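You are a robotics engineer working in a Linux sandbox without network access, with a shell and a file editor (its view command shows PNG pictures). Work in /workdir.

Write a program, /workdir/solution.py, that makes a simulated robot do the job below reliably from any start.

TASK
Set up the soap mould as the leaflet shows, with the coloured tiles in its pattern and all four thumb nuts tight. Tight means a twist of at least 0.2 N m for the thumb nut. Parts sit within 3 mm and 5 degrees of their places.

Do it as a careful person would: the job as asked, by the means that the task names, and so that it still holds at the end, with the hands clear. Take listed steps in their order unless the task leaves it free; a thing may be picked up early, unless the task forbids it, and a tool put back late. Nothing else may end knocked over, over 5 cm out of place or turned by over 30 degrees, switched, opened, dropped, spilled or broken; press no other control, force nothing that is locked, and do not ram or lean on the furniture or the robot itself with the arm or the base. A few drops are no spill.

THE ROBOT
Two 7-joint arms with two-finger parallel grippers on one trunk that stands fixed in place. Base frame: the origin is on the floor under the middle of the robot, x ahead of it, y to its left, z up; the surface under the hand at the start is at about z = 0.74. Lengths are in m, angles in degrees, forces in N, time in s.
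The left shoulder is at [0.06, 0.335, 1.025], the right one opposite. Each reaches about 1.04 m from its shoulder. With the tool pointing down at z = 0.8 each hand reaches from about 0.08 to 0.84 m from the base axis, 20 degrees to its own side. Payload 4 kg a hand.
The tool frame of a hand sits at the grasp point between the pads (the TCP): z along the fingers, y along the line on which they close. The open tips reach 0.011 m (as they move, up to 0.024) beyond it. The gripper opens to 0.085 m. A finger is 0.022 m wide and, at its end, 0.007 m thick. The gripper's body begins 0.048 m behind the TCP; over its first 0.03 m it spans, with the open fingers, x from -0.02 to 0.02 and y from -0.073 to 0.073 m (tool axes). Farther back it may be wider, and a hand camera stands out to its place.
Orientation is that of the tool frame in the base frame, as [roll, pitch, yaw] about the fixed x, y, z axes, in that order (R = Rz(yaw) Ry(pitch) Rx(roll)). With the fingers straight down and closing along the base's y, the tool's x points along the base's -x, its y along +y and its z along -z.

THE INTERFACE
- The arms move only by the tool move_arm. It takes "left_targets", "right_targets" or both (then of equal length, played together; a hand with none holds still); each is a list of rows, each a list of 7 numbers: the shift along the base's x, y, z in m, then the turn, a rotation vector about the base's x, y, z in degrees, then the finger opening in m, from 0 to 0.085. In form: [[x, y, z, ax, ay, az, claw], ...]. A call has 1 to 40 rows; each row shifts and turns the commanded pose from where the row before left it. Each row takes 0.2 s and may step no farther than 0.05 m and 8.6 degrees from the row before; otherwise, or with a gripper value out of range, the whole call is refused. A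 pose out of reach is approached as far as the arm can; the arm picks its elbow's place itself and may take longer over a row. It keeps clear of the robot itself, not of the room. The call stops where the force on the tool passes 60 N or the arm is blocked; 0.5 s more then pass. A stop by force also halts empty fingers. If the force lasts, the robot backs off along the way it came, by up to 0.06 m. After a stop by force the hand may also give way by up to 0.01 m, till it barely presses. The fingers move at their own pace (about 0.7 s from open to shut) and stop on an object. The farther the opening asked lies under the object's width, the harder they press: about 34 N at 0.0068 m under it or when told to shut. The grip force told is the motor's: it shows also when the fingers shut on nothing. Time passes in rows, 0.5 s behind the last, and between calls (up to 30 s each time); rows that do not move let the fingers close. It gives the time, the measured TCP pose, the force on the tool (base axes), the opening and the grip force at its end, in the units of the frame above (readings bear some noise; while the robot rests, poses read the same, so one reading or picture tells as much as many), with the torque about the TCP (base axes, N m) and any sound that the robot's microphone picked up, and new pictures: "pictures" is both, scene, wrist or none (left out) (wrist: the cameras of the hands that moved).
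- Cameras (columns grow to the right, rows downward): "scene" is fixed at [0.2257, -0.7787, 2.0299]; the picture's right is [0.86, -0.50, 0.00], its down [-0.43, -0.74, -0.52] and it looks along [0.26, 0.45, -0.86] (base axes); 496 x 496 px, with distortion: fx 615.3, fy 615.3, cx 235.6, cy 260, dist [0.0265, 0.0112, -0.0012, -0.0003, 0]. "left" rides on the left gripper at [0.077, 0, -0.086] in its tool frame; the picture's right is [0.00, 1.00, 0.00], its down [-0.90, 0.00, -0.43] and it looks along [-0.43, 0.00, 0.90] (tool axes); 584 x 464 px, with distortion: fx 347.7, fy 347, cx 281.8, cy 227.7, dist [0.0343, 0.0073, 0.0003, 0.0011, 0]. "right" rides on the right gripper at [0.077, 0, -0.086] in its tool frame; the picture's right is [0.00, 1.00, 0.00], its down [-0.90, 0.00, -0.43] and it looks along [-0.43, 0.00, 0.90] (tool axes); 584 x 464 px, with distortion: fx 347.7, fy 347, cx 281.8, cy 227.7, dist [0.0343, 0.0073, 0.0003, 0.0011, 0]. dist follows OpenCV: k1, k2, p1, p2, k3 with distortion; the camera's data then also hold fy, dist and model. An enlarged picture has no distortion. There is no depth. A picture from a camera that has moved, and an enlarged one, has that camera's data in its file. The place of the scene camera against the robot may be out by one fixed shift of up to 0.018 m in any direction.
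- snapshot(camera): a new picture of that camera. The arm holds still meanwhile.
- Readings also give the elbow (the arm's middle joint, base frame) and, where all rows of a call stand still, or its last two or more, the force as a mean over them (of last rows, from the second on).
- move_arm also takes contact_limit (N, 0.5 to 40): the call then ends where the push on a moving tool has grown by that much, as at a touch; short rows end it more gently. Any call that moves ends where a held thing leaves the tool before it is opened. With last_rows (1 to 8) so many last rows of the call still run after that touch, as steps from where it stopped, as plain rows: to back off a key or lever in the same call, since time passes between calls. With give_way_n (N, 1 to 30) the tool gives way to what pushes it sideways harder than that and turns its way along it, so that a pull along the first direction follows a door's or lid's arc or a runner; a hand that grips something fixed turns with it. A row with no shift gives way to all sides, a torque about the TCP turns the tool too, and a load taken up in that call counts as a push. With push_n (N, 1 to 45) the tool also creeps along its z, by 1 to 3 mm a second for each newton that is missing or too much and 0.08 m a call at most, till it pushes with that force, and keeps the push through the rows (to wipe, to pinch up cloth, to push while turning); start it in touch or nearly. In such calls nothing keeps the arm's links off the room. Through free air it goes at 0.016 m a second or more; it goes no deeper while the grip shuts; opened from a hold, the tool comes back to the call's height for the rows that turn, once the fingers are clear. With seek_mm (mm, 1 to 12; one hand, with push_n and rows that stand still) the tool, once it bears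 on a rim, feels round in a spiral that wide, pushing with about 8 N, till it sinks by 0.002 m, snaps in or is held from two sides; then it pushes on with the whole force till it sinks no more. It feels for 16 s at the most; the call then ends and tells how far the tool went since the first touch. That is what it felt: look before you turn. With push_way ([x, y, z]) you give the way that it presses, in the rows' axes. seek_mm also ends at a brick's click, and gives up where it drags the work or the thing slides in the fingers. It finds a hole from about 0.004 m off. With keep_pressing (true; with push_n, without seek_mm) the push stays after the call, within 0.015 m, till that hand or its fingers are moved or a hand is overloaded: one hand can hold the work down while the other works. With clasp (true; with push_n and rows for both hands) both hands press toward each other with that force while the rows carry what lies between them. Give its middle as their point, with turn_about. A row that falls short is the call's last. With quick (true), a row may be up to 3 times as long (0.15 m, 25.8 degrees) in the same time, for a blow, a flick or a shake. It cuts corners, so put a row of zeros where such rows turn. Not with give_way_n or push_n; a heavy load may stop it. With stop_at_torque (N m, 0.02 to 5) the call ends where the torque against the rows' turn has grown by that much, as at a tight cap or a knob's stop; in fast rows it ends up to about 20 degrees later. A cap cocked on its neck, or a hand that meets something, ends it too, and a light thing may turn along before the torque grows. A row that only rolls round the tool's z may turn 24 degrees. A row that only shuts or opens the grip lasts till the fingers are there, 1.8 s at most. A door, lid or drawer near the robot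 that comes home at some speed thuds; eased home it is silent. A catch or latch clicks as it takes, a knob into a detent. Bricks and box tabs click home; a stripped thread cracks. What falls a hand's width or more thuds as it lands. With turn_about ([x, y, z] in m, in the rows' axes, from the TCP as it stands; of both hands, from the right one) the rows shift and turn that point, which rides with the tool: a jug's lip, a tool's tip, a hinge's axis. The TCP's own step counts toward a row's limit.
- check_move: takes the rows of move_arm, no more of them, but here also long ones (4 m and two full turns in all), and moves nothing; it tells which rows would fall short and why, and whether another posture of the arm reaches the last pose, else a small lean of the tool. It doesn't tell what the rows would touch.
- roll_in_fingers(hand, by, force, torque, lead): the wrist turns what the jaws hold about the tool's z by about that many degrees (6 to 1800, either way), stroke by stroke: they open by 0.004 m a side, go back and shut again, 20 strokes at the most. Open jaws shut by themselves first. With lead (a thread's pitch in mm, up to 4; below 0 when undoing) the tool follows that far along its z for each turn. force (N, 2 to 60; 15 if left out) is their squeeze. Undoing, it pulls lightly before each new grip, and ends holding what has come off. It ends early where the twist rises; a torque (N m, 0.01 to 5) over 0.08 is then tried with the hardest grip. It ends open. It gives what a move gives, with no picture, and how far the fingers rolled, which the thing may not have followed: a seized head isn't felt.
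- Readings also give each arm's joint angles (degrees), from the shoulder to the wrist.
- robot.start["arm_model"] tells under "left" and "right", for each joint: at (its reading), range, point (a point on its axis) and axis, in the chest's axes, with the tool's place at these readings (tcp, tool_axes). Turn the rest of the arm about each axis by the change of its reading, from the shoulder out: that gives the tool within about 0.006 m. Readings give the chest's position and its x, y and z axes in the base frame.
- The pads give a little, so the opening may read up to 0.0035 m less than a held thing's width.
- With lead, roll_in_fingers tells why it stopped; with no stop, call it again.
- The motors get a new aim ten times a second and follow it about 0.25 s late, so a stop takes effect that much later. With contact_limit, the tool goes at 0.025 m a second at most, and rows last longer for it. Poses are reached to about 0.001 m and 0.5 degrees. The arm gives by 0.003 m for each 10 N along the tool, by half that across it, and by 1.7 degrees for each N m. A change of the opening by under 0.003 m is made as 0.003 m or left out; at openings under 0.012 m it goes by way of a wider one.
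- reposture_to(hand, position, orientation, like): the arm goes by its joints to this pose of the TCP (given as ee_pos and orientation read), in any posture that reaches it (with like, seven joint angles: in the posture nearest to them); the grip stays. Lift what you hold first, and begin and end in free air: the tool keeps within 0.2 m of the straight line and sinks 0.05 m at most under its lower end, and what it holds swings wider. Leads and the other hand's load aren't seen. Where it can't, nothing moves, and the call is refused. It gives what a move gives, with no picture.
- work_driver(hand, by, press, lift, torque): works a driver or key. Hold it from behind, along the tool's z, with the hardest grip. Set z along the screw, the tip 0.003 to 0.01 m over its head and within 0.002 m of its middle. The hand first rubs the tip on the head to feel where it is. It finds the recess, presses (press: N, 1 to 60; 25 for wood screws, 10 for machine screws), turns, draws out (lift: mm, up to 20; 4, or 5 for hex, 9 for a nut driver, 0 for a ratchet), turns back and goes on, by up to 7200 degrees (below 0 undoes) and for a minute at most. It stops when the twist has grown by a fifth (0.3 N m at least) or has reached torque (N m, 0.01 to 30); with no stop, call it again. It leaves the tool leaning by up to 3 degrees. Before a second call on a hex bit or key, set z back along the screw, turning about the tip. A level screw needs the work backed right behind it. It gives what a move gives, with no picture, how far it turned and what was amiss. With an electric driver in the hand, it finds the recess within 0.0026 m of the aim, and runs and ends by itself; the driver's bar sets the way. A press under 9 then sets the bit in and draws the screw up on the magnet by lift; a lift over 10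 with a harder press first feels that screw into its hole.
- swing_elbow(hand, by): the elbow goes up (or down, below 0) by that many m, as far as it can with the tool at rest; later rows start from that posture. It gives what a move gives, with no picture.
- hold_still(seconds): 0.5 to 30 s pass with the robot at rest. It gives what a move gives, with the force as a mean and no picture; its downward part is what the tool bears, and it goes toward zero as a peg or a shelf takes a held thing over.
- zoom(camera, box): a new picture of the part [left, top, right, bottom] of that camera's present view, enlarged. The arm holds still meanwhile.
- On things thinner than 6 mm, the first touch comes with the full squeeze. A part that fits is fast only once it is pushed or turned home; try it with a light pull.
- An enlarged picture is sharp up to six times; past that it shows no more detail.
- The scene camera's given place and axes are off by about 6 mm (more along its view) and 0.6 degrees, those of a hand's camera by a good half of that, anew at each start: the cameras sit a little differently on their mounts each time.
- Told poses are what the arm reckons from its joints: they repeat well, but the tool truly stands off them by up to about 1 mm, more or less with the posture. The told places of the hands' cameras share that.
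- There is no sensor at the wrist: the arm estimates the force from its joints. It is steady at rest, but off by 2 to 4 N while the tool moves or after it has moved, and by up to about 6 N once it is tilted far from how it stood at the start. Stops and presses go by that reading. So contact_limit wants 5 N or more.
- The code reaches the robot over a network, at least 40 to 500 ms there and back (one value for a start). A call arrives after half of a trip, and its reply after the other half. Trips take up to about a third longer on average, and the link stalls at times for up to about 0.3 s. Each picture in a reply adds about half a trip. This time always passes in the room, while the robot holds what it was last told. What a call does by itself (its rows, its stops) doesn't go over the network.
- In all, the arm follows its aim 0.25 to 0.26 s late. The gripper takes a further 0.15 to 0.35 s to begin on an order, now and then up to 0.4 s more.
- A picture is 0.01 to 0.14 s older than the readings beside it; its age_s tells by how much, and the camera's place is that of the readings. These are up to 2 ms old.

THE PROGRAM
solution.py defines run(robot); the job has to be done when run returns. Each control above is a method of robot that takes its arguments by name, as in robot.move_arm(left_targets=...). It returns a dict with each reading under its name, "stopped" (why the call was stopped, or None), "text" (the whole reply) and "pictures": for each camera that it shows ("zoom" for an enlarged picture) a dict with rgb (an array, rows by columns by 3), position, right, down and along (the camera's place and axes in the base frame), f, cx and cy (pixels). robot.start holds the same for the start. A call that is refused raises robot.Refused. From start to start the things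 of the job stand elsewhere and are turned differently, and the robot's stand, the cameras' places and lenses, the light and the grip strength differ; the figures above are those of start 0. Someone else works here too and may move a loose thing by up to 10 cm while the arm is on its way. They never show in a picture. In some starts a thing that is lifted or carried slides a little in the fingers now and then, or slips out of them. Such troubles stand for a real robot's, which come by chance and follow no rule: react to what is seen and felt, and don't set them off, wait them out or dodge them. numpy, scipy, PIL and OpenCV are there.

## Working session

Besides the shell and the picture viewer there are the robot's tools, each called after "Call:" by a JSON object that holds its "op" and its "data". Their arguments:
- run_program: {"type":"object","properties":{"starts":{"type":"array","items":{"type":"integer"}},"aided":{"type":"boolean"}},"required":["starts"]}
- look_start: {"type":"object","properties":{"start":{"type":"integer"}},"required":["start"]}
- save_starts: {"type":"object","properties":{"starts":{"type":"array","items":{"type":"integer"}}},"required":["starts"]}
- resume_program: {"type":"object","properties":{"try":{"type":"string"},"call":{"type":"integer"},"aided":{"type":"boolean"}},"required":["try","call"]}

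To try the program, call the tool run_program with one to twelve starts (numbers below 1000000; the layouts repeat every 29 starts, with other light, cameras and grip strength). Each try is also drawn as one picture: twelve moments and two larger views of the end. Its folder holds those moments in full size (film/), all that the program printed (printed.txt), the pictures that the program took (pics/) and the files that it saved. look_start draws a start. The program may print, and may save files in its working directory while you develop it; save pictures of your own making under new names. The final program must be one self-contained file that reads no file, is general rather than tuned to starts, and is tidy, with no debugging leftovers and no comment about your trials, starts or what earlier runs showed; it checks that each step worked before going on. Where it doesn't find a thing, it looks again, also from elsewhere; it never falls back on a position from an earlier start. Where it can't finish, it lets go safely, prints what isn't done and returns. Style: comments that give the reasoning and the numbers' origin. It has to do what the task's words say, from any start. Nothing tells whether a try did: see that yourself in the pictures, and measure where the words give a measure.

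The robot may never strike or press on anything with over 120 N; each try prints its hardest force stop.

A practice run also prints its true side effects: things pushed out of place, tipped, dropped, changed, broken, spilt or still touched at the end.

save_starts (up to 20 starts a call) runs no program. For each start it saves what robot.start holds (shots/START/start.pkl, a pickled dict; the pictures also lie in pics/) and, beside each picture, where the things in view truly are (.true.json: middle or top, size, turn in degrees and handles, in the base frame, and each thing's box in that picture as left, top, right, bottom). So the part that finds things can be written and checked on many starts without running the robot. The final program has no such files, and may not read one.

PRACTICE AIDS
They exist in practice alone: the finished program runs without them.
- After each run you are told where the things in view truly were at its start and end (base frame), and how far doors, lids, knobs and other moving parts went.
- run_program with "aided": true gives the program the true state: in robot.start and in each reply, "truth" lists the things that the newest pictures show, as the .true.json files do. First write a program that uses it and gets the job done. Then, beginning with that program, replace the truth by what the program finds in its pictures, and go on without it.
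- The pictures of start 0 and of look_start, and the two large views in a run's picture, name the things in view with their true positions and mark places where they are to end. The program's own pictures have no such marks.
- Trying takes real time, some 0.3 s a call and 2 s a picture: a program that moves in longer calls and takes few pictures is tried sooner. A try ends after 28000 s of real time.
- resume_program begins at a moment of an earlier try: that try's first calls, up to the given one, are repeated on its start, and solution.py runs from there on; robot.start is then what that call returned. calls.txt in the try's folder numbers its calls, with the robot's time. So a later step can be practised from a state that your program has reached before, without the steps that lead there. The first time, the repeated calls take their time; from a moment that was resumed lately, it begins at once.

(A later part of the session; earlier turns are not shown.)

```bash
cd /workdir; cat src/00_head.py src/10_view.py
```

```text
import copy
import itertools

import cv2
import numpy as np
from scipy import ndimage
from scipy.optimize import least_squares
from scipy.spatial.transform import Rotation

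MM = 0.001
UP = np.array([0.0, 0.0, 1.0])
HANDS = ("left", "right")


# ------------------------------------------------------------------ frames

def frame(pos=(0, 0, 0), rot=None):
    """A rigid pose as a 4 x 4 matrix."""
    T = np.eye(4)
    T[:3, 3] = pos
    if rot is not None:
        T[:3, :3] = rot
    return T


def turn(axis, degrees):
    """Rotation matrix about a named axis or a unit vector."""
    if isinstance(axis, str):
        axis = np.eye(3)["xyz".index(axis)]
    return Rotation.from_rotvec(np.asarray(axis) * np.radians(degrees)).as_matrix()


def flat(x, y, z, yaw):
    """Pose of a thing that stands upright."""
    return frame((x, y, z), turn("z", yaw))


def nudge(d):
    """Pose from a shift (m) and a rotation vector (rad)."""
    return frame(d[:3], Rotation.from_rotvec(d[3:]).as_matrix())


def gap(A, B):
    """The nudge that leads from A to B, in the axes of A."""
    D = inv(A) @ B
    return np.r_[D[:3, 3], Rotation.from_matrix(D[:3, :3]).as_rotvec()]


def inv(T):
    return frame(-T[:3, :3].T @ T[:3, 3], T[:3, :3].T)


def put(T, points):
    return np.asarray(points, float) @ T[:3, :3].T + T[:3, 3]


def shifted(T, d):
    return frame(T[:3, 3] + d, T[:3, :3])


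def heading(T):
    return np.degrees(np.arctan2(T[1, 0], T[0, 0]))


def wrap(degrees, period=360.0):
    return (degrees + period / 2) % period - period / 2


def unit(v):
    return v / np.maximum(np.linalg.norm(v, axis=-1, keepdims=True), 1e-12)


def norm(v):
    return float(np.linalg.norm(v))


def spread(mm, degrees):
    """Six tolerances of a pose, in m and rad, from mm and degrees."""
    return np.r_[np.broadcast_to(mm, 3) * MM, np.radians(np.broadcast_to(degrees, 3))]


# ---------------------------------------------------------------- pictures

class View:
    """One picture with the pose (x right, y down, z along) and lens of its camera."""

    def __init__(self, picture, pose, fingers=()):
        self.pose = pose
        self.fingers = fingers     # boxes of the hand that hide a part of the picture
        self.rgb = np.asarray(picture["rgb"], np.float32)
        self.size = np.array(self.rgb.shape[1::-1])
        self.f = np.array([picture["f"], picture.get("fy", picture["f"])])
        self.c = np.array([picture["cx"], picture["cy"]])
        self.dist = np.asarray(picture.get("dist", np.zeros(5)), float)
        # Edges are found in log colour, so that shade and sunlight count alike.
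        self.log = cv2.GaussianBlur(np.log(self.rgb + 25.0), (0, 0), 0.7)

    @property
    def eye(self):
        return self.pose[:3, 3]

    def bend(self, xy):
        k1, k2, p1, p2, k3 = self.dist
        x, y = xy[..., 0], xy[..., 1]
        r2 = np.minimum(x * x + y * y, 4.0)
        k = 1 + r2 * (k1 + r2 * (k2 + r2 * k3))
        return np.stack([x * k + 2 * p1 * x * y + p2 * (r2 + 2 * x * x),
                         y * k + p1 * (r2 + 2 * y * y) + 2 * p2 * x * y], -1)

    def pixels(self, points, pose=None):
        q = put(inv(self.pose if pose is None else pose), points)
        return self.bend(q[..., :2] / np.maximum(q[..., 2:], 1e-3)) * self.f + self.c

    def rays(self, pixels):
        want = (np.asarray(pixels, float) - self.c) / self.f
        xy = want.copy()
        for _ in range(5):
            xy += want - self.bend(xy)
        return unit(np.concatenate([xy, np.ones_like(xy[..., :1])], -1)) @ self.pose[:3, :3].T

    def on_level(self, pixels, z):
        d = self.rays(pixels)
        return self.eye + d * ((z - self.eye[2]) / np.minimum(d[..., 2:], -1e-3))

    def inside(self, pixels, margin=0):
        return ((pixels >= margin) & (pixels <= self.size - 1 - margin)).all(-1)

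    def sees(self, points, boxes=(), margin=0):
        """Which points lie in the picture with no box (pose, half size) in front."""
        points = np.asarray(points, float)
        ok = self.inside(self.pixels(points), margin)
        for T, half in [*boxes, *self.fingers]:
            back = inv(T)
            o = put(back, self.eye)
            d = put(back, points) - o
            d = np.where(np.abs(d) < 1e-9, 1e-9, d)
            a, b = (-half - o) / d, (half - o) / d
            enter, leave = np.minimum(a, b).max(-1), np.maximum(a, b).min(-1)
            ok &= ~((enter < leave) & (enter < 1) & (leave > 0))
        return ok


def sample(image, pixels):
    """Bilinear lookup of an image at an array (..., 2) of pixels."""
    flat_ = np.asarray(pixels, np.float32).reshape(-1, 2)
    n, width = len(flat_), 1024
    grid = np.zeros((-(-max(n, 1) // width) * width, 2), np.float32)
    grid[:n] = flat_
    out = cv2.remap(image, grid.reshape(-1, width, 2), None, cv2.INTER_LINEAR,
                    borderMode=cv2.BORDER_REPLICATE)
    return out.reshape(-1, *image.shape[2:])[:n].reshape(*np.shape(pixels)[:-1], *image.shape[2:])


# ------------------------------------------------------- edge models and fit

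def box(low, high):
    """A box as its pose and half size, from two opposite corners in mm."""
    low, high = np.array(low) * MM, np.array(high) * MM
    return frame((low + high) / 2), np.abs(high - low) / 2


def moved(T, boxes, grow=0.0):
    return [(T @ B, half + grow) for B, half in boxes]


def clearance(these, those):
    """Least distance between two sets of boxes along their separating axes; below 0 they cut."""
    if not len(these) or not len(those):
        return np.inf
    pairs = np.array(list(itertools.product(range(len(these)), range(len(those))))).T
    (A, a), (B, b) = [[np.array(column)[k] for column in zip(*boxes)]
                      for boxes, k in zip((these, those), pairs)]
    u, v = A[:, :3, :3].transpose(0, 2, 1), B[:, :3, :3].transpose(0, 2, 1)
    axes = np.concatenate([u, v, unit(np.cross(u[:, :, None], v[:, None]).reshape(-1, 9, 3))], 1)
    apart = (np.abs(axes @ (A - B)[:, :3, 3:]) - np.abs(axes @ A[:, :3, :3]) @ a[..., None]
             - np.abs(axes @ B[:, :3, :3]) @ b[..., None])[..., 0]
    return float(np.where(np.abs(axes).sum(2) > 0.5, apart, -np.inf).max(1).min())


class Shape:
    """A thing as points on its edges and as solid boxes. It is drawn in mm and kept in m."""

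    def __init__(self, step):
        self.step = step
        self.points, self.tangents, self.faces = np.zeros((3, 0, 3))
        self.boxes, self.posts = [], []

    def add(self, points, tangents, faces=(0, 0, 0)):
        """faces: the normal of a wall that has to face the camera for the point to show."""
        self.points = np.r_[self.points, points * MM]
        self.tangents = np.r_[self.tangents, np.broadcast_to(tangents, points.shape)]
        self.faces = np.r_[self.faces, np.broadcast_to(faces, points.shape)]

    def line(self, a, b, face=(0, 0, 0), step=None):
        a, b = np.array(a, float), np.array(b, float)
        n = max(2, round(norm(b - a) / (step or self.step)))
        self.add(a + (b - a) * ((np.arange(n) + 0.5) / n)[:, None], unit(b - a), face)

    def loop(self, corners, z, wall=0):
        """A level outline, anticlockwise; wall=1 for the foot of a wall, -1 for that of a pit."""
        for a, b in zip(corners, np.roll(corners, -1, 0)):
            self.line((*a, z), (*b, z), wall * np.array([b[1] - a[1], a[0] - b[0], 0]))

    def ring(self, x, y, z, rx, ry=None, n=24, wall=0):
        a = (np.arange(n) + 0.5) * 2 * np.pi / n
        c, s, ry = np.cos(a), np.sin(a), ry or rx
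        self.add(np.c_[x + rx * c, y + ry * s, z + 0 * a], unit(np.c_[-rx * s, ry * c, 0 * a]),
                 unit(np.c_[ry * c, rx * s, 0 * a]) * wall)

    def prism(self, corners, low, high, axis=2):
        """All edges of an outline that is drawn out along an axis."""
        for a, b in zip(np.array(corners, float), np.roll(np.array(corners, float), -1, 0)):
            for level in (low, high):
                self.line(np.insert(a, axis, level), np.insert(b, axis, level))
            self.line(np.insert(a, axis, low), np.insert(a, axis, high))

    def solid(self, low, high):
        self.boxes.append(box(low, high))

    def post(self, x, y, z0, z1, radius):
        """An upright cylinder: its outline depends on where it is seen from."""
        self.posts.append(np.array([x, y, z0, z1, radius]) * MM)

    def joined(self, members):
        """This shape together with others, given as (shape, pose in this one's frame)."""
        whole = Shape(self.step)
        whole.posts = self.posts
        for shape, T in [(self, np.eye(4)), *members]:
            whole.add(put(T, shape.points) / MM, shape.tangents @ T[:3, :3].T, shape.faces @ T[:3, :3].T)
            whole.boxes += moved(T, shape.boxes)
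        return whole

    def shown(self, view, T, others=(), margin=3):
        """The edge points (own frame) and their tangents that a view shows."""
        eye = put(inv(T), view.eye)
        keep = ((eye - self.points) * self.faces).sum(1) >= 0
        P, D = [self.points[keep]], [self.tangents[keep]]
        for x, y, z0, z1, radius in self.posts:
            side = unit(np.array([eye[1] - y, x - eye[0], 0.0])) * radius
            z = np.arange(z0 + MM, z1, 2 * MM)
            for s in (side, -side):
                P.append(np.c_[x + s[0] + 0 * z, y + s[1] + 0 * z, z])
                D.append(np.tile(UP, (len(z), 1)))
        P, D = np.concatenate(P), np.concatenate(D)
        # An edge that points at the camera has no direction in the picture.
        ok = np.abs((unit(P - eye) * D).sum(1)) < 0.97
        # The boxes are taken a little small, or they would hide their own edges.
        ok &= view.sees(put(T, P), [*moved(T, self.boxes, -0.15 * MM), *others], margin)
        return P[ok], D[ok]


def rectangle(hx, hy, x=0.0, y=0.0):
    return np.array([(x - hx, y - hy), (x + hx, y - hy), (x + hx, y + hy), (x - hx, y + hy)])


class Probe:
    """Edge strength across the expected edges of a shape in one view.

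    strength[i, k] belongs to point i, (k - half) half-pixels along its normal."""

    def __init__(self, view, shape, T, others, reach):
        self.view, self.half = view, int(2 * reach)
        self.P, D = shape.shown(view, T, others)
        self.at = view.pixels(put(T, self.P))
        along = unit(view.pixels(put(T, self.P + 1e-4 * D)) - self.at)
        self.normal = np.c_[-along[:, 1], along[:, 0]]
        t = np.arange(-self.half - 1, self.half + 2) / 2
        grid = (self.at[:, None, None] + self.normal[:, None, None] * t[:, None, None]
                + along[:, None, None] * np.array([-2.0, -1, 0, 1, 2])[:, None])
        profile = sample(view.log, grid).mean(2)
        self.strength = np.linalg.norm(profile[:, 2:] - profile[:, :-2], axis=-1)
        self.strength *= view.inside(grid[:, 1:-1, 2], 1)

    def offsets(self, T, camera=None):
        """How far (px) the points move across their edges when the part stands at T."""
        return ((self.view.pixels(put(T, self.P), camera) - self.at) * self.normal).sum(1)

    def slopes(self, T):
        here = self.offsets(T)
        return np.stack([self.offsets(T @ nudge(d)) - here for d in np.eye(6) * 1e-5], 1) / 1e-5

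    def peaks(self, expected, window):
        """Place (px) and weight of the best edge within a window of the expected places."""
        s = self.strength
        t = (np.arange(1, s.shape[1] - 1) - self.half) / 2
        low, mid, high = s[:, :-2], s[:, 1:-1], s[:, 2:]
        worth = (np.sqrt(mid) * ((mid >= low) & (mid > high))
                 * np.exp(-0.5 * ((t - expected[:, None]) / window) ** 2))
        i, k = np.arange(len(s)), worth.argmax(1)
        a, b, c = low[i, k], mid[i, k], high[i, k]
        place = t[k] + 0.25 * (a - c) / np.minimum(a - 2 * b + c, -1e-9)
        # Grain gives slopes up to about 0.012 per pixel; clear edges give 0.06 and more.
        return place, np.clip((b - 0.012) / 0.05, 0, 1) * (worth[i, k] > 0)


def fit(views, shape, T, doubt, others=(), search=True):
    """Pose of a shape near T whose edges match the views best.

    doubt: how far each of the six pose values (own axes) may be off; 0 holds it fixed.
    Returns the pose, the share of its shown edge points that lie on an edge of the
    picture, and the count of those points."""
    start, free = T, np.flatnonzero(doubt > 0)
    size = np.abs(shape.points).max()
    per_metre = [v.f[0] / max(norm(T[:3, 3] - v.eye), 0.08) for v in views]
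    if search:
        # Neighbouring edges look alike, so all are matched at once: random poses within
        # the doubt, drawn ever closer round the best ones, on ever less blurred profiles.
        slack = norm(doubt[:3]) + doubt[3:].max() * size
        probes = [Probe(v, shape, T, others, min(1.3 * slack * k + 3, 70))
                  for v, k in zip(views, per_metre)]
        probes = [p for p in probes if len(p.P)]
        if not probes:
            return T, 0.0, 0
        slopes = [p.slopes(T)[:, free] * doubt[free] for p in probes]
        rng = np.random.default_rng(0)
        tries = rng.uniform(-1, 1, (1500, len(free)))
        for width in (0.16, 0.08, 0.04, 0.02):
            score = np.zeros(len(tries))
            for p, J in zip(probes, slopes):
                blur = max(1.0, 0.8 * width * np.sqrt((J ** 2).sum(1).mean()))
                s = ndimage.gaussian_filter1d(np.sqrt(np.minimum(p.strength, 0.15)), blur, axis=1)
                s -= np.median(s, 1, keepdims=True)
                s[:, [0, -1]] = 0
                k = np.clip(np.rint(2 * tries @ J.T).astype(int) + p.half, 0, 2 * p.half)
                score += s[np.arange(len(s)), k].sum(1)
            best = tries[np.argsort(-score)[:25]]
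            tries = np.r_[best, np.clip(np.repeat(best, 20, 0)
                                        + rng.normal(0, width * 0.7, (500, len(free))), -1.2, 1.2)]
        d = np.zeros(6)
        d[free] = best[0] * doubt[free]
        T = T @ nudge(d)
    for windows in ((3.0, 2.0, 1.5), (1.5, 1.0, 1.0)):
        probes = [p for p in (Probe(v, shape, T, others, 8) for v in views) if len(p.P)]
        if not probes:
            return T, 0.0, 0
        J = np.concatenate([p.slopes(T) for p in probes])[:, free] * doubt[free]
        for window in windows:
            now = [p.offsets(T) for p in probes]
            found = [p.peaks(e, window) for p, e in zip(probes, now)]
            miss = np.concatenate([f[0] - e for f, e in zip(found, now)])
            clear = np.concatenate([f[1] for f in found])
            # Errors of neighbouring points go together: they count as 2 px each.
            w = clear / (1 + (miss / window) ** 2) ** 2 / 2.0 ** 2
            off = gap(start, T)[free] / doubt[free]
            d = np.zeros(6)
            d[free] = doubt[free] * np.linalg.solve((J.T * w) @ J + np.eye(len(free)),
                                                    (J.T * w) @ miss - off)
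            T = T @ nudge(d)
    return T, float(np.mean((np.abs(miss) < 1.5) & (clear > 0.15))), len(miss)
```

```bash
cd /workdir; cat src/20_parts.py src/30_arm.py
```

```text
# ------------------------------------------------------------------- parts
# Sizes in mm, measured on close pictures of the kit. Each part has its origin in the
# middle of its foot, x along its length and z up; the fingers close along its y.

TABLE = 0.74
DECK = 14.0                     # top of the base
RIM = DECK + 40.0               # top of the boards that stand on it
STUDS = [(x, y) for x in (-110.0, 110.0) for y in (-72.5, 72.5)]
STUD_TOP = 65.0
POCKETS = [(x, y) for y in (31.0, -31.0) for x in (-69.0, -23.0, 23.0, 69.0)]
GROOVES = [(-95.4, 11.0), (-46.0, 5.0), (0.0, 5.0), (46.0, 5.0), (95.4, 11.0)]   # place, width
COLOURS = ("pink", "yellow", "green", "blue")


def base_shape():
    shape = Shape(6)
    shape.loop(rectangle(131.15, 91.1), DECK)
    shape.loop(rectangle(132, 92), 0, wall=1)
    shape.solid((-131.1, -91.1, 0), (131.1, 91.1, DECK - 3.5))
    for x, y in POCKETS:
        shape.loop(rectangle(21.5, 29.55, x, y), DECK)
        shape.loop(rectangle(21.5, 29.55, x, y), DECK - 3.4, wall=-1)
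    for x, y in STUDS:
        shape.ring(x, y, STUD_TOP, 2, n=12)
        shape.post(x, y, RIM + 1, STUD_TOP - 2, 2.9)
    return shape


def side_shape():
    shape = Shape(5)
    notches = [(x + k * width / 2, y) for x, width in GROOVES[::-1]
               for k, y in ((1, 10), (1, 5), (-1, 5), (-1, 10))]
    shape.prism([(-120, -10), (120, -10), (120, 10), *notches, (-120, 10)], 0, 40)
    shape.solid((-120, -10, 0), (120, 5, 40))
    ends = [120, *(x for x, y in notches if y == 10), -120]
    for a, b in zip(ends[::2], ends[1::2]):
        shape.solid((a, 4, 0), (b, 10, 40))
    for x in (-110, 110):
        shape.ring(x, -2.5, 40, 3.6, n=12)
    return shape


def board_shape(length, thickness, slots=(), upward=True):
    """A board 40 high; its slots are 5 wide and 20 deep, with a bevel of 2 at the mouth."""
    shape = Shape(4)
    level = (lambda z: z) if upward else (lambda z: 40 - z)
    cuts = [(x + dx, z) for x in slots[::-1]
            for dx, z in ((4.5, 40), (2.5, 38), (2.5, 20), (-2.5, 20), (-2.5, 38), (-4.5, 40))]
    a, t = length / 2, thickness / 2
    outline = [(-a, 0), (a, 0), (a, 40), *cuts, (-a, 40)]
    shape.prism([(x, level(z)) for x, z in outline], -t, t, axis=1)
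    shape.solid((-a, -t, level(0)), (a, t, level(20)))
    ends = [-a, *(x + dx for x in slots for dx in (-2.5, 2.5)), a]
    for x0, x1 in zip(ends[::2], ends[1::2]):
        shape.solid((x0, -t, level(0)), (x1, t, level(40)))
    return shape


def tile_shape(colour):
    """A plate with a boss on it; each colour has a boss of its own form."""
    shape = Shape(3)
    shape.prism(rectangle(28, 20), 0, 7.2)
    shape.solid((-28, -20, 0), (28, 20, 7.2))
    if colour in ("yellow", "green"):
        a, b = (11.8, 11.8) if colour == "yellow" else (19.7, 10.3)
        shape.ring(0, 0, 18.2, a, b)
        shape.ring(0, 0, 7.2, a, b, wall=1)
        core = 0.7 * a, 0.7 * b
    else:
        hexagon = [(-11.2, -9.6), (11.2, -9.6), (19.8, 0), (11.2, 9.6), (-11.2, 9.6), (-19.8, 0)]
        corners = np.array(hexagon) if colour == "pink" else rectangle(17.7, 10)
        shape.loop(corners, 18.2)
        shape.loop(corners, 7.2, wall=1)
        core = np.abs(corners[0])
    shape.solid((-core[0], -core[1], 7), (*core, 18.2))
    return shape


NUT_HEIGHT = 16.0


def nut_shape():
    shape = Shape(3)
    shape.ring(0, 0, NUT_HEIGHT, 12.4, n=32)
    shape.ring(0, 0, NUT_HEIGHT, 3.3, n=16)
    shape.solid((-8.7, -8.7, 0), (8.7, 8.7, NUT_HEIGHT))
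    return shape


def rack_shape():
    shape = Shape(6)
    shape.prism(rectangle(82, 114.5), 0, 8)
    shape.solid((-82, -114.5, 0), (82, 114.5, 8))
    for x in (-13, 67):
        shape.solid((x - 6, -114.5, 8), (x + 6, 114.5, 18))
    for y in (-68, 68):
        shape.solid((-80, y - 11, 8), (-58, y + 11, 18))
    return shape


class Kind:
    """A sort of part: its size and edges, and how it is gripped.

    width: between the pads; depth: of the finger tips under its top;
    offsets: places along its length where it may be gripped."""

    def __init__(self, name, size, shape, width=0, depth=0, offsets=(0,), colour=None):
        self.name, self.shape, self.colour = name, shape, colour
        self.size, self.offsets = np.array(size) * MM, np.array(offsets) * MM
        self.width, self.depth = width * MM, depth * MM
        self.hull = box((-size[0] / 2, -size[1] / 2, 0), (size[0] / 2, size[1] / 2, size[2]))


BASE = Kind("base", (264, 184, DECK), base_shape())
RACK = Kind("rack", (164, 229, 8), rack_shape())
SIDE = Kind("grooved side", (240, 20, 40), side_shape(), 20, 22)
END = Kind("end board", (129, 10, 40), board_shape(129, 10), 10, 22)
SHORT = Kind("short divider", (129, 4, 40), board_shape(129, 4, (0,)), 4, 22)
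# The long divider is gripped between two slots, since the short ones pass through these.
LONG = Kind("long divider", (179, 4, 40), board_shape(179, 4, (-46, 0, 46), False), 4, 20, (-23, 23))
NUT = Kind("nut", (26, 26, NUT_HEIGHT), nut_shape(), 26, 11)
TILES = {colour: Kind("tile", (56, 40, 18.5), tile_shape(colour), width, 10, colour=colour)
         for colour, width in zip(COLOURS, (20, 24, 21, 20))}


class Part:
    """A thing on the table. seat is its pose on the base once it is fitted."""

    def __init__(self, kind, pose):
        self.kind, self.pose, self.seat = kind, pose, None

    def __str__(self):
        return f"{self.kind.colour} tile" if self.kind.colour else self.kind.name

    @property
    def middle(self):
        return put(self.pose, self.kind.hull[0][:3, 3])

    @property
    def solids(self):
        return moved(self.pose, self.kind.shape.boxes)

    @property
    def bulk(self):
        """The boxes that a hand has to keep clear of."""
        if self.kind is BASE:
            studs = [box((x - 3, y - 3, 0), (x + 3, y + 3, STUD_TOP)) for x, y in STUDS]
            return moved(self.pose, [self.kind.hull, *studs])
        if self.kind is RACK or self.kind.colour:
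            return self.solids
        return moved(self.pose, [self.kind.hull])


# -------------------------------------------------------------------- arms

POINT_DOWN = np.diag([-1.0, 1.0, -1.0])   # fingers down, camera on the robot's side
WRIST = 0.3095      # TCP to the wrist joint (arm model)
REACH = 0.722       # shoulder to wrist: 0.735 fully stretched, less a margin for the elbow
LENS = frame((0.077, 0, -0.086), unit(np.array([[0, 1, 0], [-0.9025, 0, -0.4307],
                                                [-0.4307, 0, 0.9025]])).T)


class Trouble(Exception):
    """A step did not work out; the text says how."""


def leaning(twist, lean=(0.0, 0.0)):
    """Tool axes: turned about the vertical, then the tips swung along lean (x, y; degrees)."""
    swing = Rotation.from_rotvec([lean[1], -lean[0], 0], degrees=True).as_matrix()
    return swing @ turn("z", twist) @ POINT_DOWN


def twist_and_lean(T):
    z = T[:3, 2]
    lean = unit(z[:2]) * np.degrees(np.arccos(np.clip(-z[2], -1, 1)))
    return heading(POINT_DOWN @ leaning(0, lean).T @ T[:3, :3] @ POINT_DOWN), lean


def tip_depth(opening):
    """How far the finger tips reach past the TCP: they swing on links of 57 mm."""
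    return float(np.sqrt(57.15 ** 2 - (opening / MM / 2 - 5.9) ** 2) - 32.8) * MM


def hand_boxes(opening):
    """The hand in the tool frame: pads, their brackets and links, then body and camera."""
    w, tip = opening / MM / 2, tip_depth(opening) / MM
    fingers = [((-11, w, tip - 37.5), (11, w + 7, tip)),
               ((-10, w + 7, tip - 40), (10, w + 14, tip - 8)),
               ((-20, w, tip - 70), (20, w + 22, tip - 39)),
               ((-14, w + 22, tip - 95), (14, min(w + 50, 73), tip - 48))]
    return [*(box(np.multiply(a, (1, k, 1)), np.multiply(b, (1, k, 1))) for a, b in fingers for k in (1, -1)),
            box((-20, -50, -78), (20, 50, -48)), box((-50, -50, -310), (50, 50, -78)),
            box((45, -25, -200), (110, 25, -72))]


def pad_shape(opening):
    """The edges of the two pads that the hand's own camera shows."""
    shape = Shape(2)
    root = tip_depth(opening) / MM - 37.3
    for k in (-1, 1):
        inner, rubber, outer = k * (opening / MM / 2 + np.array([0, 1.55, 6.6]))
        for x, y in ((-11.1, inner), (10.8, rubber), (10.8, outer)):
            shape.line((x, y, root + 2), (x, y, root + 30))
        # The tip is rounded: its outline lies 34.45 from the root.
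        for x, z in ((10.8, root), (10.5, root + 34.45)):
            shape.line((x, rubber, z), (x, outer - k, z), step=0.5)
        shape.line((-9, inner, root), (9, inner, root))
    return shape


class Arm:
    """One arm: keeps the commanded pose and turns poses into rows."""

    def __init__(self, link, hand):
        self.link, self.hand = link, hand
        self.side = 1 if hand == "left" else -1
        self.shoulder = np.array(link.last["chest position"]) + (0.06, 0.335 * self.side, 0)
        self.aim = self.pose
        self.claw = min(self.opening, 0.085)
        self.mount = LENS          # the camera in the tool frame
        self.wide = self.view(link.last["pictures"][hand])

    def reading(self, name):
        return np.array(self.link.last[f"{self.hand}_{name}"], float)

    @property
    def pose(self):
        rot = Rotation.from_euler("xyz", self.reading("orientation"), degrees=True)
        return frame(self.reading("ee_pos"), rot.as_matrix())

    @property
    def opening(self):
        return float(self.reading("grip_width"))

    @property
    def force(self):
        return self.reading("contact_force")

    def stretch(self, T):
        return norm(T[:3, 3] - WRIST * T[:3, 2] - self.shoulder)

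    def bearing(self, point):
        d = np.asarray(point)[:2] - self.shoulder[:2]
        return np.degrees(np.arctan2(d[1], d[0]))

    def wound(self, T):
        """Twist of T counted from the middle of the last joint's range (+-175 degrees).

        In the middle the camera faces away from the forearm, which comes in
        about 15 degrees from the side, as the elbow is carried outward."""
        return wrap(twist_and_lean(T)[0] - self.bearing(T[:3, 3]) - 165 * self.side)

    def reaches(self, T, margin=0.0):
        return self.stretch(T) < REACH - margin and abs(self.wound(T)) < 145

    def rows(self, T, claw, step, rate=8.0):
        """Rows from the commanded pose to T; the wrist turns the way its joint allows."""
        (t0, l0), (t1, l1) = twist_and_lean(self.aim), twist_and_lean(T)
        middle = self.bearing(T[:3, 3]) + 165 * self.side
        t1 = middle + wrap(t1 - middle)
        t0 = self.twist + wrap(t0 - self.twist)
        if abs(wrap(t1 - t0)) < 12 and abs(t0 - middle) < 200:
            t1 = t0 + wrap(t1 - t0)
        angle = abs(t1 - t0) + norm(l1 - l0)
        n = int(max(1, np.ceil(norm(T[:3, 3] - self.aim[:3, 3]) / step), np.ceil(angle / rate)))
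        # A lean that is the same within the hand at both ends turns with it: the load stays level.
        swept = (t1 - t0) * (norm(turn("z", t1 - t0)[:2, :2] @ l0 - l1) < 6)
        l1 = turn("z", -swept)[:2, :2] @ l1
        rows, start = [], self.aim
        for k in np.arange(1, n + 1) / n:
            lean = turn("z", k * swept)[:2, :2] @ (l0 + k * (l1 - l0))
            to = frame(start[:3, 3] + k * (T[:3, 3] - start[:3, 3]), leaning(t0 + k * (t1 - t0), lean))
            spin = Rotation.from_matrix(to[:3, :3] @ self.aim[:3, :3].T).as_rotvec(degrees=True)
            rows.append([*(to[:3, 3] - self.aim[:3, 3]), *spin, claw])
            self.aim = to
        self.twist = t1
        return rows

    def play(self, rows, **options):
        """Run rows; returns why the arm was stopped, or None."""
        for i in range(0, len(rows), 40):
            part = [[float(x) for x in row] for row in rows[i:i + 40]]
            stopped = self.link.call("move_arm", **{f"{self.hand}_targets": part}, **options)["stopped"]
            if stopped:
                break
        if stopped or "push_n" in options:
            self.aim = self.pose
        return stopped

    def go(self, *poses, claw=None, step=0.045, rest=0, **options):
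        """Move through poses; returns why the arm was stopped, or None."""
        self.claw = self.claw if claw is None else claw
        joint = self.reading("joint angles")[6]
        self.twist = self.bearing(self.aim[:3, 3]) + self.side * (165 - joint)
        rows = [row for T in poses for row in self.rows(T, self.claw, step)]
        return self.play(rows + [[0, 0, 0, 0, 0, 0, self.claw]] * rest, **options)

    def settle(self, T, within=0.3 * MM, tries=6):
        """Bring the measured pose onto T; returns the commanded pose that holds it there.

        The commanded pose drifts off the measured one over many rows, and the joints stick
        and slip by about 0.3 mm and 0.2 degrees. So the miss is taken off until it is small."""
        for gain in [1.0] + [0.7] * (tries - 1):
            miss = T[:3, 3] - self.pose[:3, 3]
            spin = Rotation.from_matrix(T[:3, :3] @ self.pose[:3, :3].T).as_rotvec()
            note("settle", S(np.r_[miss, spin]))  #dev
            # A turn counts by what it does to the end of a board, 0.1 m away.
            if max(norm(miss * (1, 1, 0.4)), 0.1 * norm(spin * (0.4, 0.4, 1))) < within:
                break
            if self.go(frame(self.aim[:3, 3] + gain * miss, nudge(np.r_[miss, gain * spin])[:3, :3] @ self.aim[:3, :3]), rest=1):
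                raise Trouble("the hand met something")
        return self.aim

    def view(self, picture):
        fingers = moved(self.pose, hand_boxes(self.opening)[:8], 0.5 * MM)
        return View(picture, self.pose @ self.mount, fingers)

    def calibrate(self, views):
        """Find how the camera truly sits, from the open fingers in some of its views."""
        tools = [view.pose @ inv(self.mount) for view in views]
        own = [copy.copy(view) for view in views]
        for view in own:
            view.pose, view.fingers = self.mount, ()
        pads, T = pad_shape(self.opening), np.eye(4)
        for doubt in (spread((9, 9, 14), 1.3), spread(2, 1)):
            T = fit(own, pads, T, doubt)[0]
        T, share, _ = fit(own, pads, T, spread(2, 1), search=False)
        self.mount = inv(T) @ self.mount
        for view, tool in zip(views, tools):
            view.pose = tool @ self.mount
        return share

    def look(self, box=None):
        if box is None:
            return self.view(self.link.call("snapshot", camera=self.hand)["pictures"][self.hand])
        return self.view(self.link.call("zoom", camera=self.hand, box=[int(x) for x in box])["pictures"]["zoom"])

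    def close_up(self, points, margin=25):
        """An enlarged view of the part of the picture that holds some points."""
        at = self.wide.pixels(points, self.pose @ self.mount)
        size = self.wide.size
        low, high = np.clip(at.min(0) - margin, 0, size), np.clip(at.max(0) + margin, 0, size)
        half = size * np.clip(((high - low) / size).max(), 1 / 5, 1) / 2
        middle = np.clip((low + high) / 2, half, size - half)
        return self.look([*(middle - half), *(middle + half)])

    def facing(self, point, rot, distance, row=0.0):
        """Tool pose whose camera sees a point from a distance, row degrees below the middle."""
        camera = rot @ LENS[:3, :3]
        ray = camera @ turn("x", -row) @ UP
        return frame(np.asarray(point) - distance * ray - rot @ LENS[:3, 3], rot)


class Link:
    """The robot's calls, with the newest readings kept."""

    def __init__(self, robot):
        self.robot, self.last = robot, dict(robot.start)

    def call(self, name, **arguments):
        try:
            reply = getattr(self.robot, name)(**arguments)
        except self.robot.Refused as refusal:
            raise Trouble(f"{name} was refused: {refusal}") from None
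        self.last.update(reply)
        return reply
```

```bash
cd /workdir; cat src/60_job.py dev/main1.py dev/harness.py dev/mk
```

```text
# ---------------------------------------------------------------- handling

CRUISE = TABLE + 0.085      # hand and load travel above this: the nuts on their studs reach 0.071


def lowest(boxes):
    return min(T[2, 3] - np.abs(T[2, :3]) @ half for T, half in boxes)


class Grip:
    """A way to hold a part: the tool's pose in the part's frame, and the finger openings."""

    def __init__(self, kind, offset, twist, lean, play):
        rot = turn("z", twist) @ turn("y", lean) @ POINT_DOWN
        # A leaning pad reaches down with its corner, so its middle stays higher.
        tips = np.array([offset, 0, kind.size[2] - kind.depth + 0.010 * abs(np.sin(np.radians(lean)))])
        self.tool = frame(tips - rot[:, 2] * tip_depth(kind.width), rot)
        self.width, self.open, self.lean = kind.width, kind.width + 2 * play, lean


class Bench:
    """The two arms and what is known of the things on the table."""

    def __init__(self, robot):
        self.link = Link(robot)
        self.arms = [Arm(self.link, hand) for hand in HANDS]
        self.parts, self.base, self.rack = [], None, None
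        self.furniture = []

    def things(self, *but):
        return [p for p in (self.base, self.rack, *self.parts) if p is not None and p not in but]

    def obstacles(self, point, *but, within=0.33):
        return self.furniture + [b for p in self.things(*but) if norm(p.middle - point) < within for b in p.bulk]

    def screens(self, *but):
        return [b for p in self.things(*but) for b in moved(np.eye(4), p.solids, -0.15 * MM)]

    def room(self, tool, opening, *but):
        """Clearance of a hand from the table and from all things but the named ones."""
        hand = moved(tool, hand_boxes(opening))
        return min(clearance(hand, self.obstacles(tool[:3, 3], *but)), lowest(hand) - TABLE + 2 * MM)

    def raised(self, tool, load=()):
        """The tool pose lifted as far as it takes to clear all things."""
        low = lowest(moved(tool, [*hand_boxes(0.03), *load]))
        return shifted(tool, UP * max(0.0, CRUISE - low))

    def park(self, arm):
        home = frame((0.38, 0.5 * arm.side, 1.08), leaning(90 * arm.side))
        if norm(arm.aim[:3, 3] - home[:3, 3]) > 0.01:
            arm.go(self.raised(arm.aim), home)

    def travel(self, arm, goal, claw=None, load=()):
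        for other in self.arms:
            if other is not arm:
                self.park(other)
        path = [self.raised(arm.aim, load), self.raised(goal, load), goal]
        stopped = arm.go(*path, claw=claw, rest=2)
        if stopped:
            raise Trouble(f"the {arm.hand} arm was stopped on its way: {stopped}")

    def plans(self, part, places):
        """Ways (arm, grip, place) to take a part and set it at one of the places, best first."""
        kind, found = part.kind, []
        twists = range(0, 360, 30) if kind is NUT else (0, 180)
        for arm, offset, twist, lean in itertools.product(
                self.arms, kind.offsets, twists, (0, 12, -12, 24, -24, 36, -36)):
            grip = Grip(kind, offset, twist, lean, 7 * MM)
            take = part.pose @ grip.tool
            load = moved(inv(grip.tool), [kind.hull])
            if not (arm.reaches(take) and arm.reaches(self.raised(take, load))):
                continue
            room = self.room(take, grip.open, part)
            for place in places:
                give = place @ grip.tool
                if arm.reaches(give) and arm.reaches(self.raised(give, load)):
                    least = min(room, self.room(give, grip.width + 8 * MM, part))
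                    if least > 1.5 * MM:
                        cost = (abs(lean) + (abs(arm.wound(take)) + abs(arm.wound(give))) / 30
                                - min(least, 8 * MM) / MM + 10 * arm.stretch(give))
                        found.append((cost, arm, grip, place))
        return [plan[1:] for plan in sorted(found, key=lambda plan: plan[0])]

    def pick(self, arm, part, grip):
        take = part.pose @ grip.tool
        self.travel(arm, self.raised(take @ frame((0, 0, -0.06))), claw=0.085)
        view = arm.look()
        T, share, n = fit([view], part.kind.shape, part.pose, spread((4, 4, 1), (0, 0, 3)), self.screens(part))
        note("pick", part, S(gap(part.pose, T)), share, n)  #dev
        part.pose = T
        take = part.pose @ grip.tool
        arm.go(take @ frame((0, 0, -0.045)), claw=grip.open, rest=2)
        stopped = arm.go(shifted(take, arm.aim[:3, 3] - arm.pose[:3, 3]), contact_limit=10)
        arm.go(claw=0.0, rest=1)
        note("grip", stopped, arm.opening)  #dev
        arm.held = inv(take) @ part.pose
        note('take err', S(gap(take, arm.pose)))  #dev
        arm.go(shifted(arm.aim, UP * 0.02), step=0.01)

    def in_hand(self, arm, part, view):
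        loose = 3 if part.kind.colour else 0.3
        T, share, n = fit([view], part.kind.shape, arm.pose @ arm.held,
                          spread((2, 0.5, 1), (0.3, 2, loose)), search=True)
        note("in hand", S(gap(arm.pose @ arm.held, T)), share, n)  #dev
        arm.held = inv(arm.pose) @ T
        part.pose = T

    def mould(self):
        return BASE.shape.joined([(p.kind.shape, p.seat) for p in self.parts if p.seat is not None])

    def set_base(self, T):
        self.base.pose = T
        for p in self.parts:
            if p.seat is not None:
                p.pose = T @ p.seat

    def sight_base(self, view, load=(), doubt=3):
        T, share, n = fit([view], self.mould(), self.base.pose, spread((doubt, doubt, 1), (0, 0, doubt / 3)), load)
        note("base", S(gap(self.base.pose, T)), share, n)  #dev
        self.set_base(T)

    def sight_fitted(self, views, part, load=()):
        T, share, n = fit(views, part.kind.shape, part.pose, spread((1, 1, 0.2), (0, 0, 0.5)), [*self.screens(part), *load])
        note("fitted", part, S(gap(part.pose, T)), share, n)  #dev
        part.pose, part.seat = T, inv(self.base.pose) @ T


def S(d): return np.round(np.asarray(d)*[1e3,1e3,1e3,57.3,57.3,57.3],2)
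def from_truth(b,robot):
    tr=robot.start['truth']; parts=[]
    shorts=[t for t in tr if 'short' in t['name']]
    for t in tr:
        n=t['name']; c=t['centre']; z=t['foot_top_z'][0]
        if 'base' in n: b.base=Part(BASE,flat(c[0],c[1],z,t['yaw']))
        if 'tile' in n: parts.append(Part(TILES['pink'],flat(c[0],c[1],z,t['yaw']+90)))
        if 'side' in n: parts.append(Part(SIDE,flat(c[0],c[1],z,t['yaw'])))
        if 'end' in n: parts.append(Part(END,flat(c[0],c[1],z,t['yaw']+90)))
        if 'short' in n: parts.append(Part(SHORT,flat(c[0],c[1],z,t['yaw'])))
    m=shorts[1]; R=flat(*m['centre'][:2],TABLE,m['yaw'])@frame((-.027,.042,0))
    b.rack=Part(RACK,R); parts.append(Part(LONG,R@flat(-.069,0,.008,90)))
    b.parts=parts
    views={}
    for a in b.arms:
        b.park(a)
    for a in b.arms:
        vs=[]
        for y in (.4,.15):
            b.travel(a,a.facing((0.62,y*a.side,TABLE),leaning(90*a.side,(0,-12*a.side)),.42,-13.5),claw=.085); vs.append(a.look())
        note('calib',a.calibrate(vs),S(gap(LENS,a.mount))); views[a.hand]=vs
    for p in parts:
        if p.kind is SIDE:
            r=[fit(views['left'],SIDE.shape,p.pose@flat(0,0,0,k),spread((2,2,1),(0,0,1))) for k in (0,180)]
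            note('side',[x[1] for x in r]); p.pose=max(r,key=lambda x:x[1])[0]
        if p.kind.colour:
            r=[fit(views['right'],TILES[c].shape,p.pose,spread((2,2,1),(0,0,1))) for c in COLOURS]
            v=[v for v in views['right'] if v.sees(p.middle[None])[0]]
            if v:
                rgb=sample(v[0].rgb,v[0].pixels(p.middle[None]))[0]; R_,G_,B_=rgb
                c='blue' if B_>R_*1.2 and B_>G_ else 'green' if G_>R_*1.15 else 'yellow' if G_>B_*1.3 else 'pink'
                p.kind=TILES[c]; pass

def seats(kind):
    if kind is SIDE: return [[flat(0,k*.070,.0147,90+90*k)] for k in (1,-1)]
    if kind is END: return [[flat(x,0,.0147,a) for a in (90,-90)] for x in (-.0954,.0954)]
    if kind is SHORT: return [[flat(x,0,.0147,a) for a in (90,-90)] for x in (-.046,0,.046)]
    if kind is LONG: return [[flat(0,0,.0147,a) for a in (0,180)]]
    return [[flat(x*MM,y*MM,.0117,a) for a in (90,-90)] for x,y in POCKETS]

def fit_part(b,part,options):
    places=[b.base.pose@s for s in options]
    pl=b.plans(part,places)
    if not pl: note('no plan',part); print('no plan',part); return
    arm,grip,place=pl[0]; seat=options[[i for i,p in enumerate(places) if p is place][0]]
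    note('=====',part,arm.hand,grip.lean)
    b.pick(arm,part,grip)
    load=moved(arm.held,[part.kind.hull])
    entry={SIDE:.0505,END:.040,SHORT:.040,LONG:.040}.get(part.kind,.0035)
    def tool(h): return shifted(b.base.pose@seat,UP*h)@inv(arm.held)
    b.travel(arm,b.raised(tool(0),load),load=load)
    v=arm.look(); b.in_hand(arm,part,v); b.sight_base(v,part.solids)
    if part.kind in (END,SHORT):
        sides=[p for p in b.parts if p.kind is SIDE and p.seat is not None]
        g=[put(s.seat,(min((x*MM for x,w in GROOVES),key=lambda x:abs(x-put(inv(s.seat),seat[:3,3])[0])),.005,0)) for s in sides]
        d=g[0]-g[1]; mid=(g[0]+g[1])/2; yaw=np.degrees(np.arctan2(d[1],d[0])); yaw=heading(seat)+wrap(yaw-heading(seat),180)
        note('span',norm(d)*1000,mid*1000,yaw); seat=flat(mid[0],mid[1],.0147,yaw)
    arm.go(tool(entry+.005),step=.02,rest=1)
    v=arm.look(); b.in_hand(arm,part,v); b.sight_base(v,part.solids,1)
    hover=tool(entry+.002)
    arm.go(hover,rest=1); aim=arm.settle(hover)
    if part.kind in (END,SHORT): arm.close_up(put(part.pose,[(x,y,z) for x in (np.sign(arm.held[0,0])*.05,np.sign(arm.held[0,0])*.08) for y in(-.012,.012) for z in (0,.04)]))
    dz=.0045 if part.kind.colour else .0055
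    if part.kind is SHORT and EXP: return experiment(b,arm,part,hover)
    goal=shifted(hover,-UP*dz); aim=shifted(aim,-UP*dz)
    arm.go(aim,step=.0015,rest=1)
    note('entry',S(gap(goal,arm.pose)),arm.force)
    inside=lambda: arm.pose[2,3]-goal[2,3]<.0012
    if not inside():
        arm.look()
        for k,(dx,dy) in enumerate([(0,1),(0,-1),(1,0),(-1,0),(1,1),(1,-1),(-1,-1),(-1,1)]):
            arm.go(aim@frame((dx*.0015,dy*.002,0)),step=.001,rest=1)
            note('wiggle',dx,dy,S(gap(goal,arm.pose)),arm.force)
            if inside(): break
        else:
            note('FAILED'); arm.go(shifted(aim,UP*.03)); v=arm.look(); b.in_hand(arm,part,v); raise Trouble('stuck')
    for h in ([.022,.018,.004] if part.kind is LONG else [.004] if entry>.02 else [])+[.0005,-.001,-.0025]:
        goal2=tool(h); st=arm.go(shifted(aim,UP*(goal2[2,3]-goal[2,3])),step=.004,contact_limit=10)
        note('down',h,(st or '')[:20],S(gap(goal2,arm.pose)),arm.force)
    if part.kind in (SIDE,END):
        out=unit((b.base.pose@seat)[:3,3]*[1,1,0]-b.base.pose[:3,3]*[1,1,0])
        arm.go(shifted(arm.aim,UP*.002+out*.0018),step=.001,rest=1); note('out',S(gap(tool(0),arm.pose)),arm.force)
    arm.go(claw=grip.width+.010,rest=1)
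    arm.go(b.raised(shifted(arm.aim,UP*.06)),rest=1)
    part.seat=seat; part.pose=b.base.pose@seat
    v=arm.look(); b.sight_base(v); b.sight_fitted([v],part)
    checkpoint(b)

def measure_sides(b,arm):
    sides=[p for p in b.parts if p.kind is SIDE and p.seat is not None]
    for tw in (0,90):
        c=put(b.base.pose,(0,0,.054)); mid=arm.bearing(c)+165*arm.side
        t=heading(b.base.pose)+tw; t=mid+wrap(t-mid,180)
        b.travel(arm,arm.facing(c,leaning(t),.22 if tw else .27,-8),claw=.085); v=arm.look()
        for k in range(2):
            b.sight_base(v,doubt=1)
            for s in sides: b.sight_fitted([v],s)
        note('seats',[S(gap(flat(0,k*.07,.0147,90+90*k),s.seat)).tolist() for s,k in zip(sides,(1,-1))])

EXP=True
def experiment(b,arm,part,hover):
    b.hover=hover; checkpoint(b)
    for off in [(0,0,0),(0,1.2,0),(0,-1.2,0),(0,0,.9),(0,.7,-.7),(1.8,0,0),(-1.8,.8,0),(0,0,0)]:
        h=hover@flat(off[0]*MM,off[1]*MM,0,off[2]); arm.go(h,rest=1); aim=arm.settle(h,tries=3)
        goal=shifted(h,-UP*.0055); aim=shifted(aim,-UP*.0055)
        arm.go(aim,step=.0015,rest=1); note('>>> off',off,S(gap(goal,arm.pose)),arm.force)
        for k,(dx,dy) in enumerate([(0,1),(0,-1),(1,0),(-1,0),(1,1),(1,-1),(-1,-1),(-1,1)]):
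            if arm.pose[2,3]-goal[2,3]<.0012: break
            arm.go(aim@frame((dx*.0025,dy*.0025,0)),step=.001,rest=1)
            note('wiggle',dx,dy,S(gap(goal,arm.pose)),arm.force)
        arm.go(shifted(aim,UP*.012),step=.005,rest=1)
        v=arm.close_up(put(arm.pose,[(.05,-.015,0),(.085,.015,.05)])); b.in_hand(arm,part,v); v=arm.look(); b.sight_base(v,part.solids,1)
    raise Trouble('done')

def run(robot):
    b=Bench(robot); from_truth(b,robot); checkpoint(b)
    tiles=[p for p in b.parts if p.kind.colour]
    for p,o in list(zip(tiles,seats(None)))[2:5]: fit_part(b,p,o)
    for kind in (SIDE,END,SHORT,LONG):
        if kind in(END,SHORT): measure_sides(b,b.arms[0]); checkpoint(b)
        for p,o in zip([p for p in b.parts if p.kind is kind],seats(kind)): fit_part(b,p,o)
    for a in b.arms: b.park(a)


# ---- dev harness
import pickle as _pickle, time as _time
class _Spy:
    def __init__(s,robot):
        s._r=robot; s.start=robot.start; s.Refused=robot.Refused; s.n=0; s.f=open('calls.log','w'); s.last=dict(robot.start); s.tag=''
        _pickle.dump(dict(robot.start),open('start.pkl','wb'))
    def __getattr__(s,name):
        def f(**k):
            r=getattr(s._r,name)(**k); s.n+=1; s.last.update(r)
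            h='left' if ('left_targets' in k or k.get('hand')=='left' or k.get('camera')=='left') else 'right'
            o={a:(b if not a.endswith('targets') else len(b)) for a,b in k.items()}
            L=s.last
            s.f.write(f"{s.n} t={L['time_s']} {name} {o} -> {L[h+'_ee_pos']} {L[h+'_orientation']} F{L[h+'_contact_force']} T{L[h+'_ft_torque']} w{L[h+'_grip_width']} g{L[h+'_grip_force']} q7={L[h+'_joint angles'][6]} {r.get('stopped') or ''}")
            ex={a:b for a,b in r.items() if a not in s.start and a not in('truth',) and 'allow a turn' not in a}
            s.f.write(f" {ex if ex else ''}\n"); s.f.flush()
            for c,p in r.get('pictures',{}).items():
                p=dict(p); p['hand']=h; p['r']={a:b for a,b in L.items() if a not in('pictures','text','arm_model')}
                p['png']=cv2.imencode('.png',p.pop('rgb'))[1]
                _pickle.dump(p,open(f'p{s.n:04d}.pkl','wb'))
            return r
        return f
_run=run
_spy=None
def note(*a):
    _spy.f.write('   # '+' '.join(str(np.round(x,2 if np.abs(x).max()>1.2 or np.size(x)==3 else 4).tolist() if isinstance(x,(np.ndarray,np.floating,float)) else x) for x in a)+'\n'); _spy.f.flush()
def run(robot):
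    global _spy
    _spy=_Spy(robot); t=_time.time()
    try: _run(_spy)
    finally: note('real time',_time.time()-t)
class _P(_pickle.Pickler):
    def persistent_id(s,o):
        if isinstance(o,Kind): return ('k',o.name,o.colour)
        if isinstance(o,Link): return ('l',)
        if isinstance(o,type) and globals().get(o.__name__) is o and o.__name__ in ('Bench','Arm','Part','View','Grip','Shape','Job','Leaflet','Sight'): return ('c',o.__name__)
def checkpoint(b):
    with open(f'state{_spy.n:04d}.pkl','wb') as f: _P(f).dump(b)
    note('checkpoint',_spy.n)
def restore(robot,path):
    link=Link(robot)
    class U(_pickle.Unpickler):
        def persistent_load(s,p):
            if p[0]=='l': return link
            if p[0]=='c': return globals()[p[1]]
            return TILES[p[2]] if p[2] else [k for k in (BASE,RACK,SIDE,END,SHORT,LONG,NUT) if k.name==p[1]][0]
    return U(open(path,'rb')).load()
#!/bin/sh
cd /workdir; cat src/[0-8]*.py "$@" dev/harness.py > solution.py; python -m py_compile solution.py && rm -rf __pycache__
```

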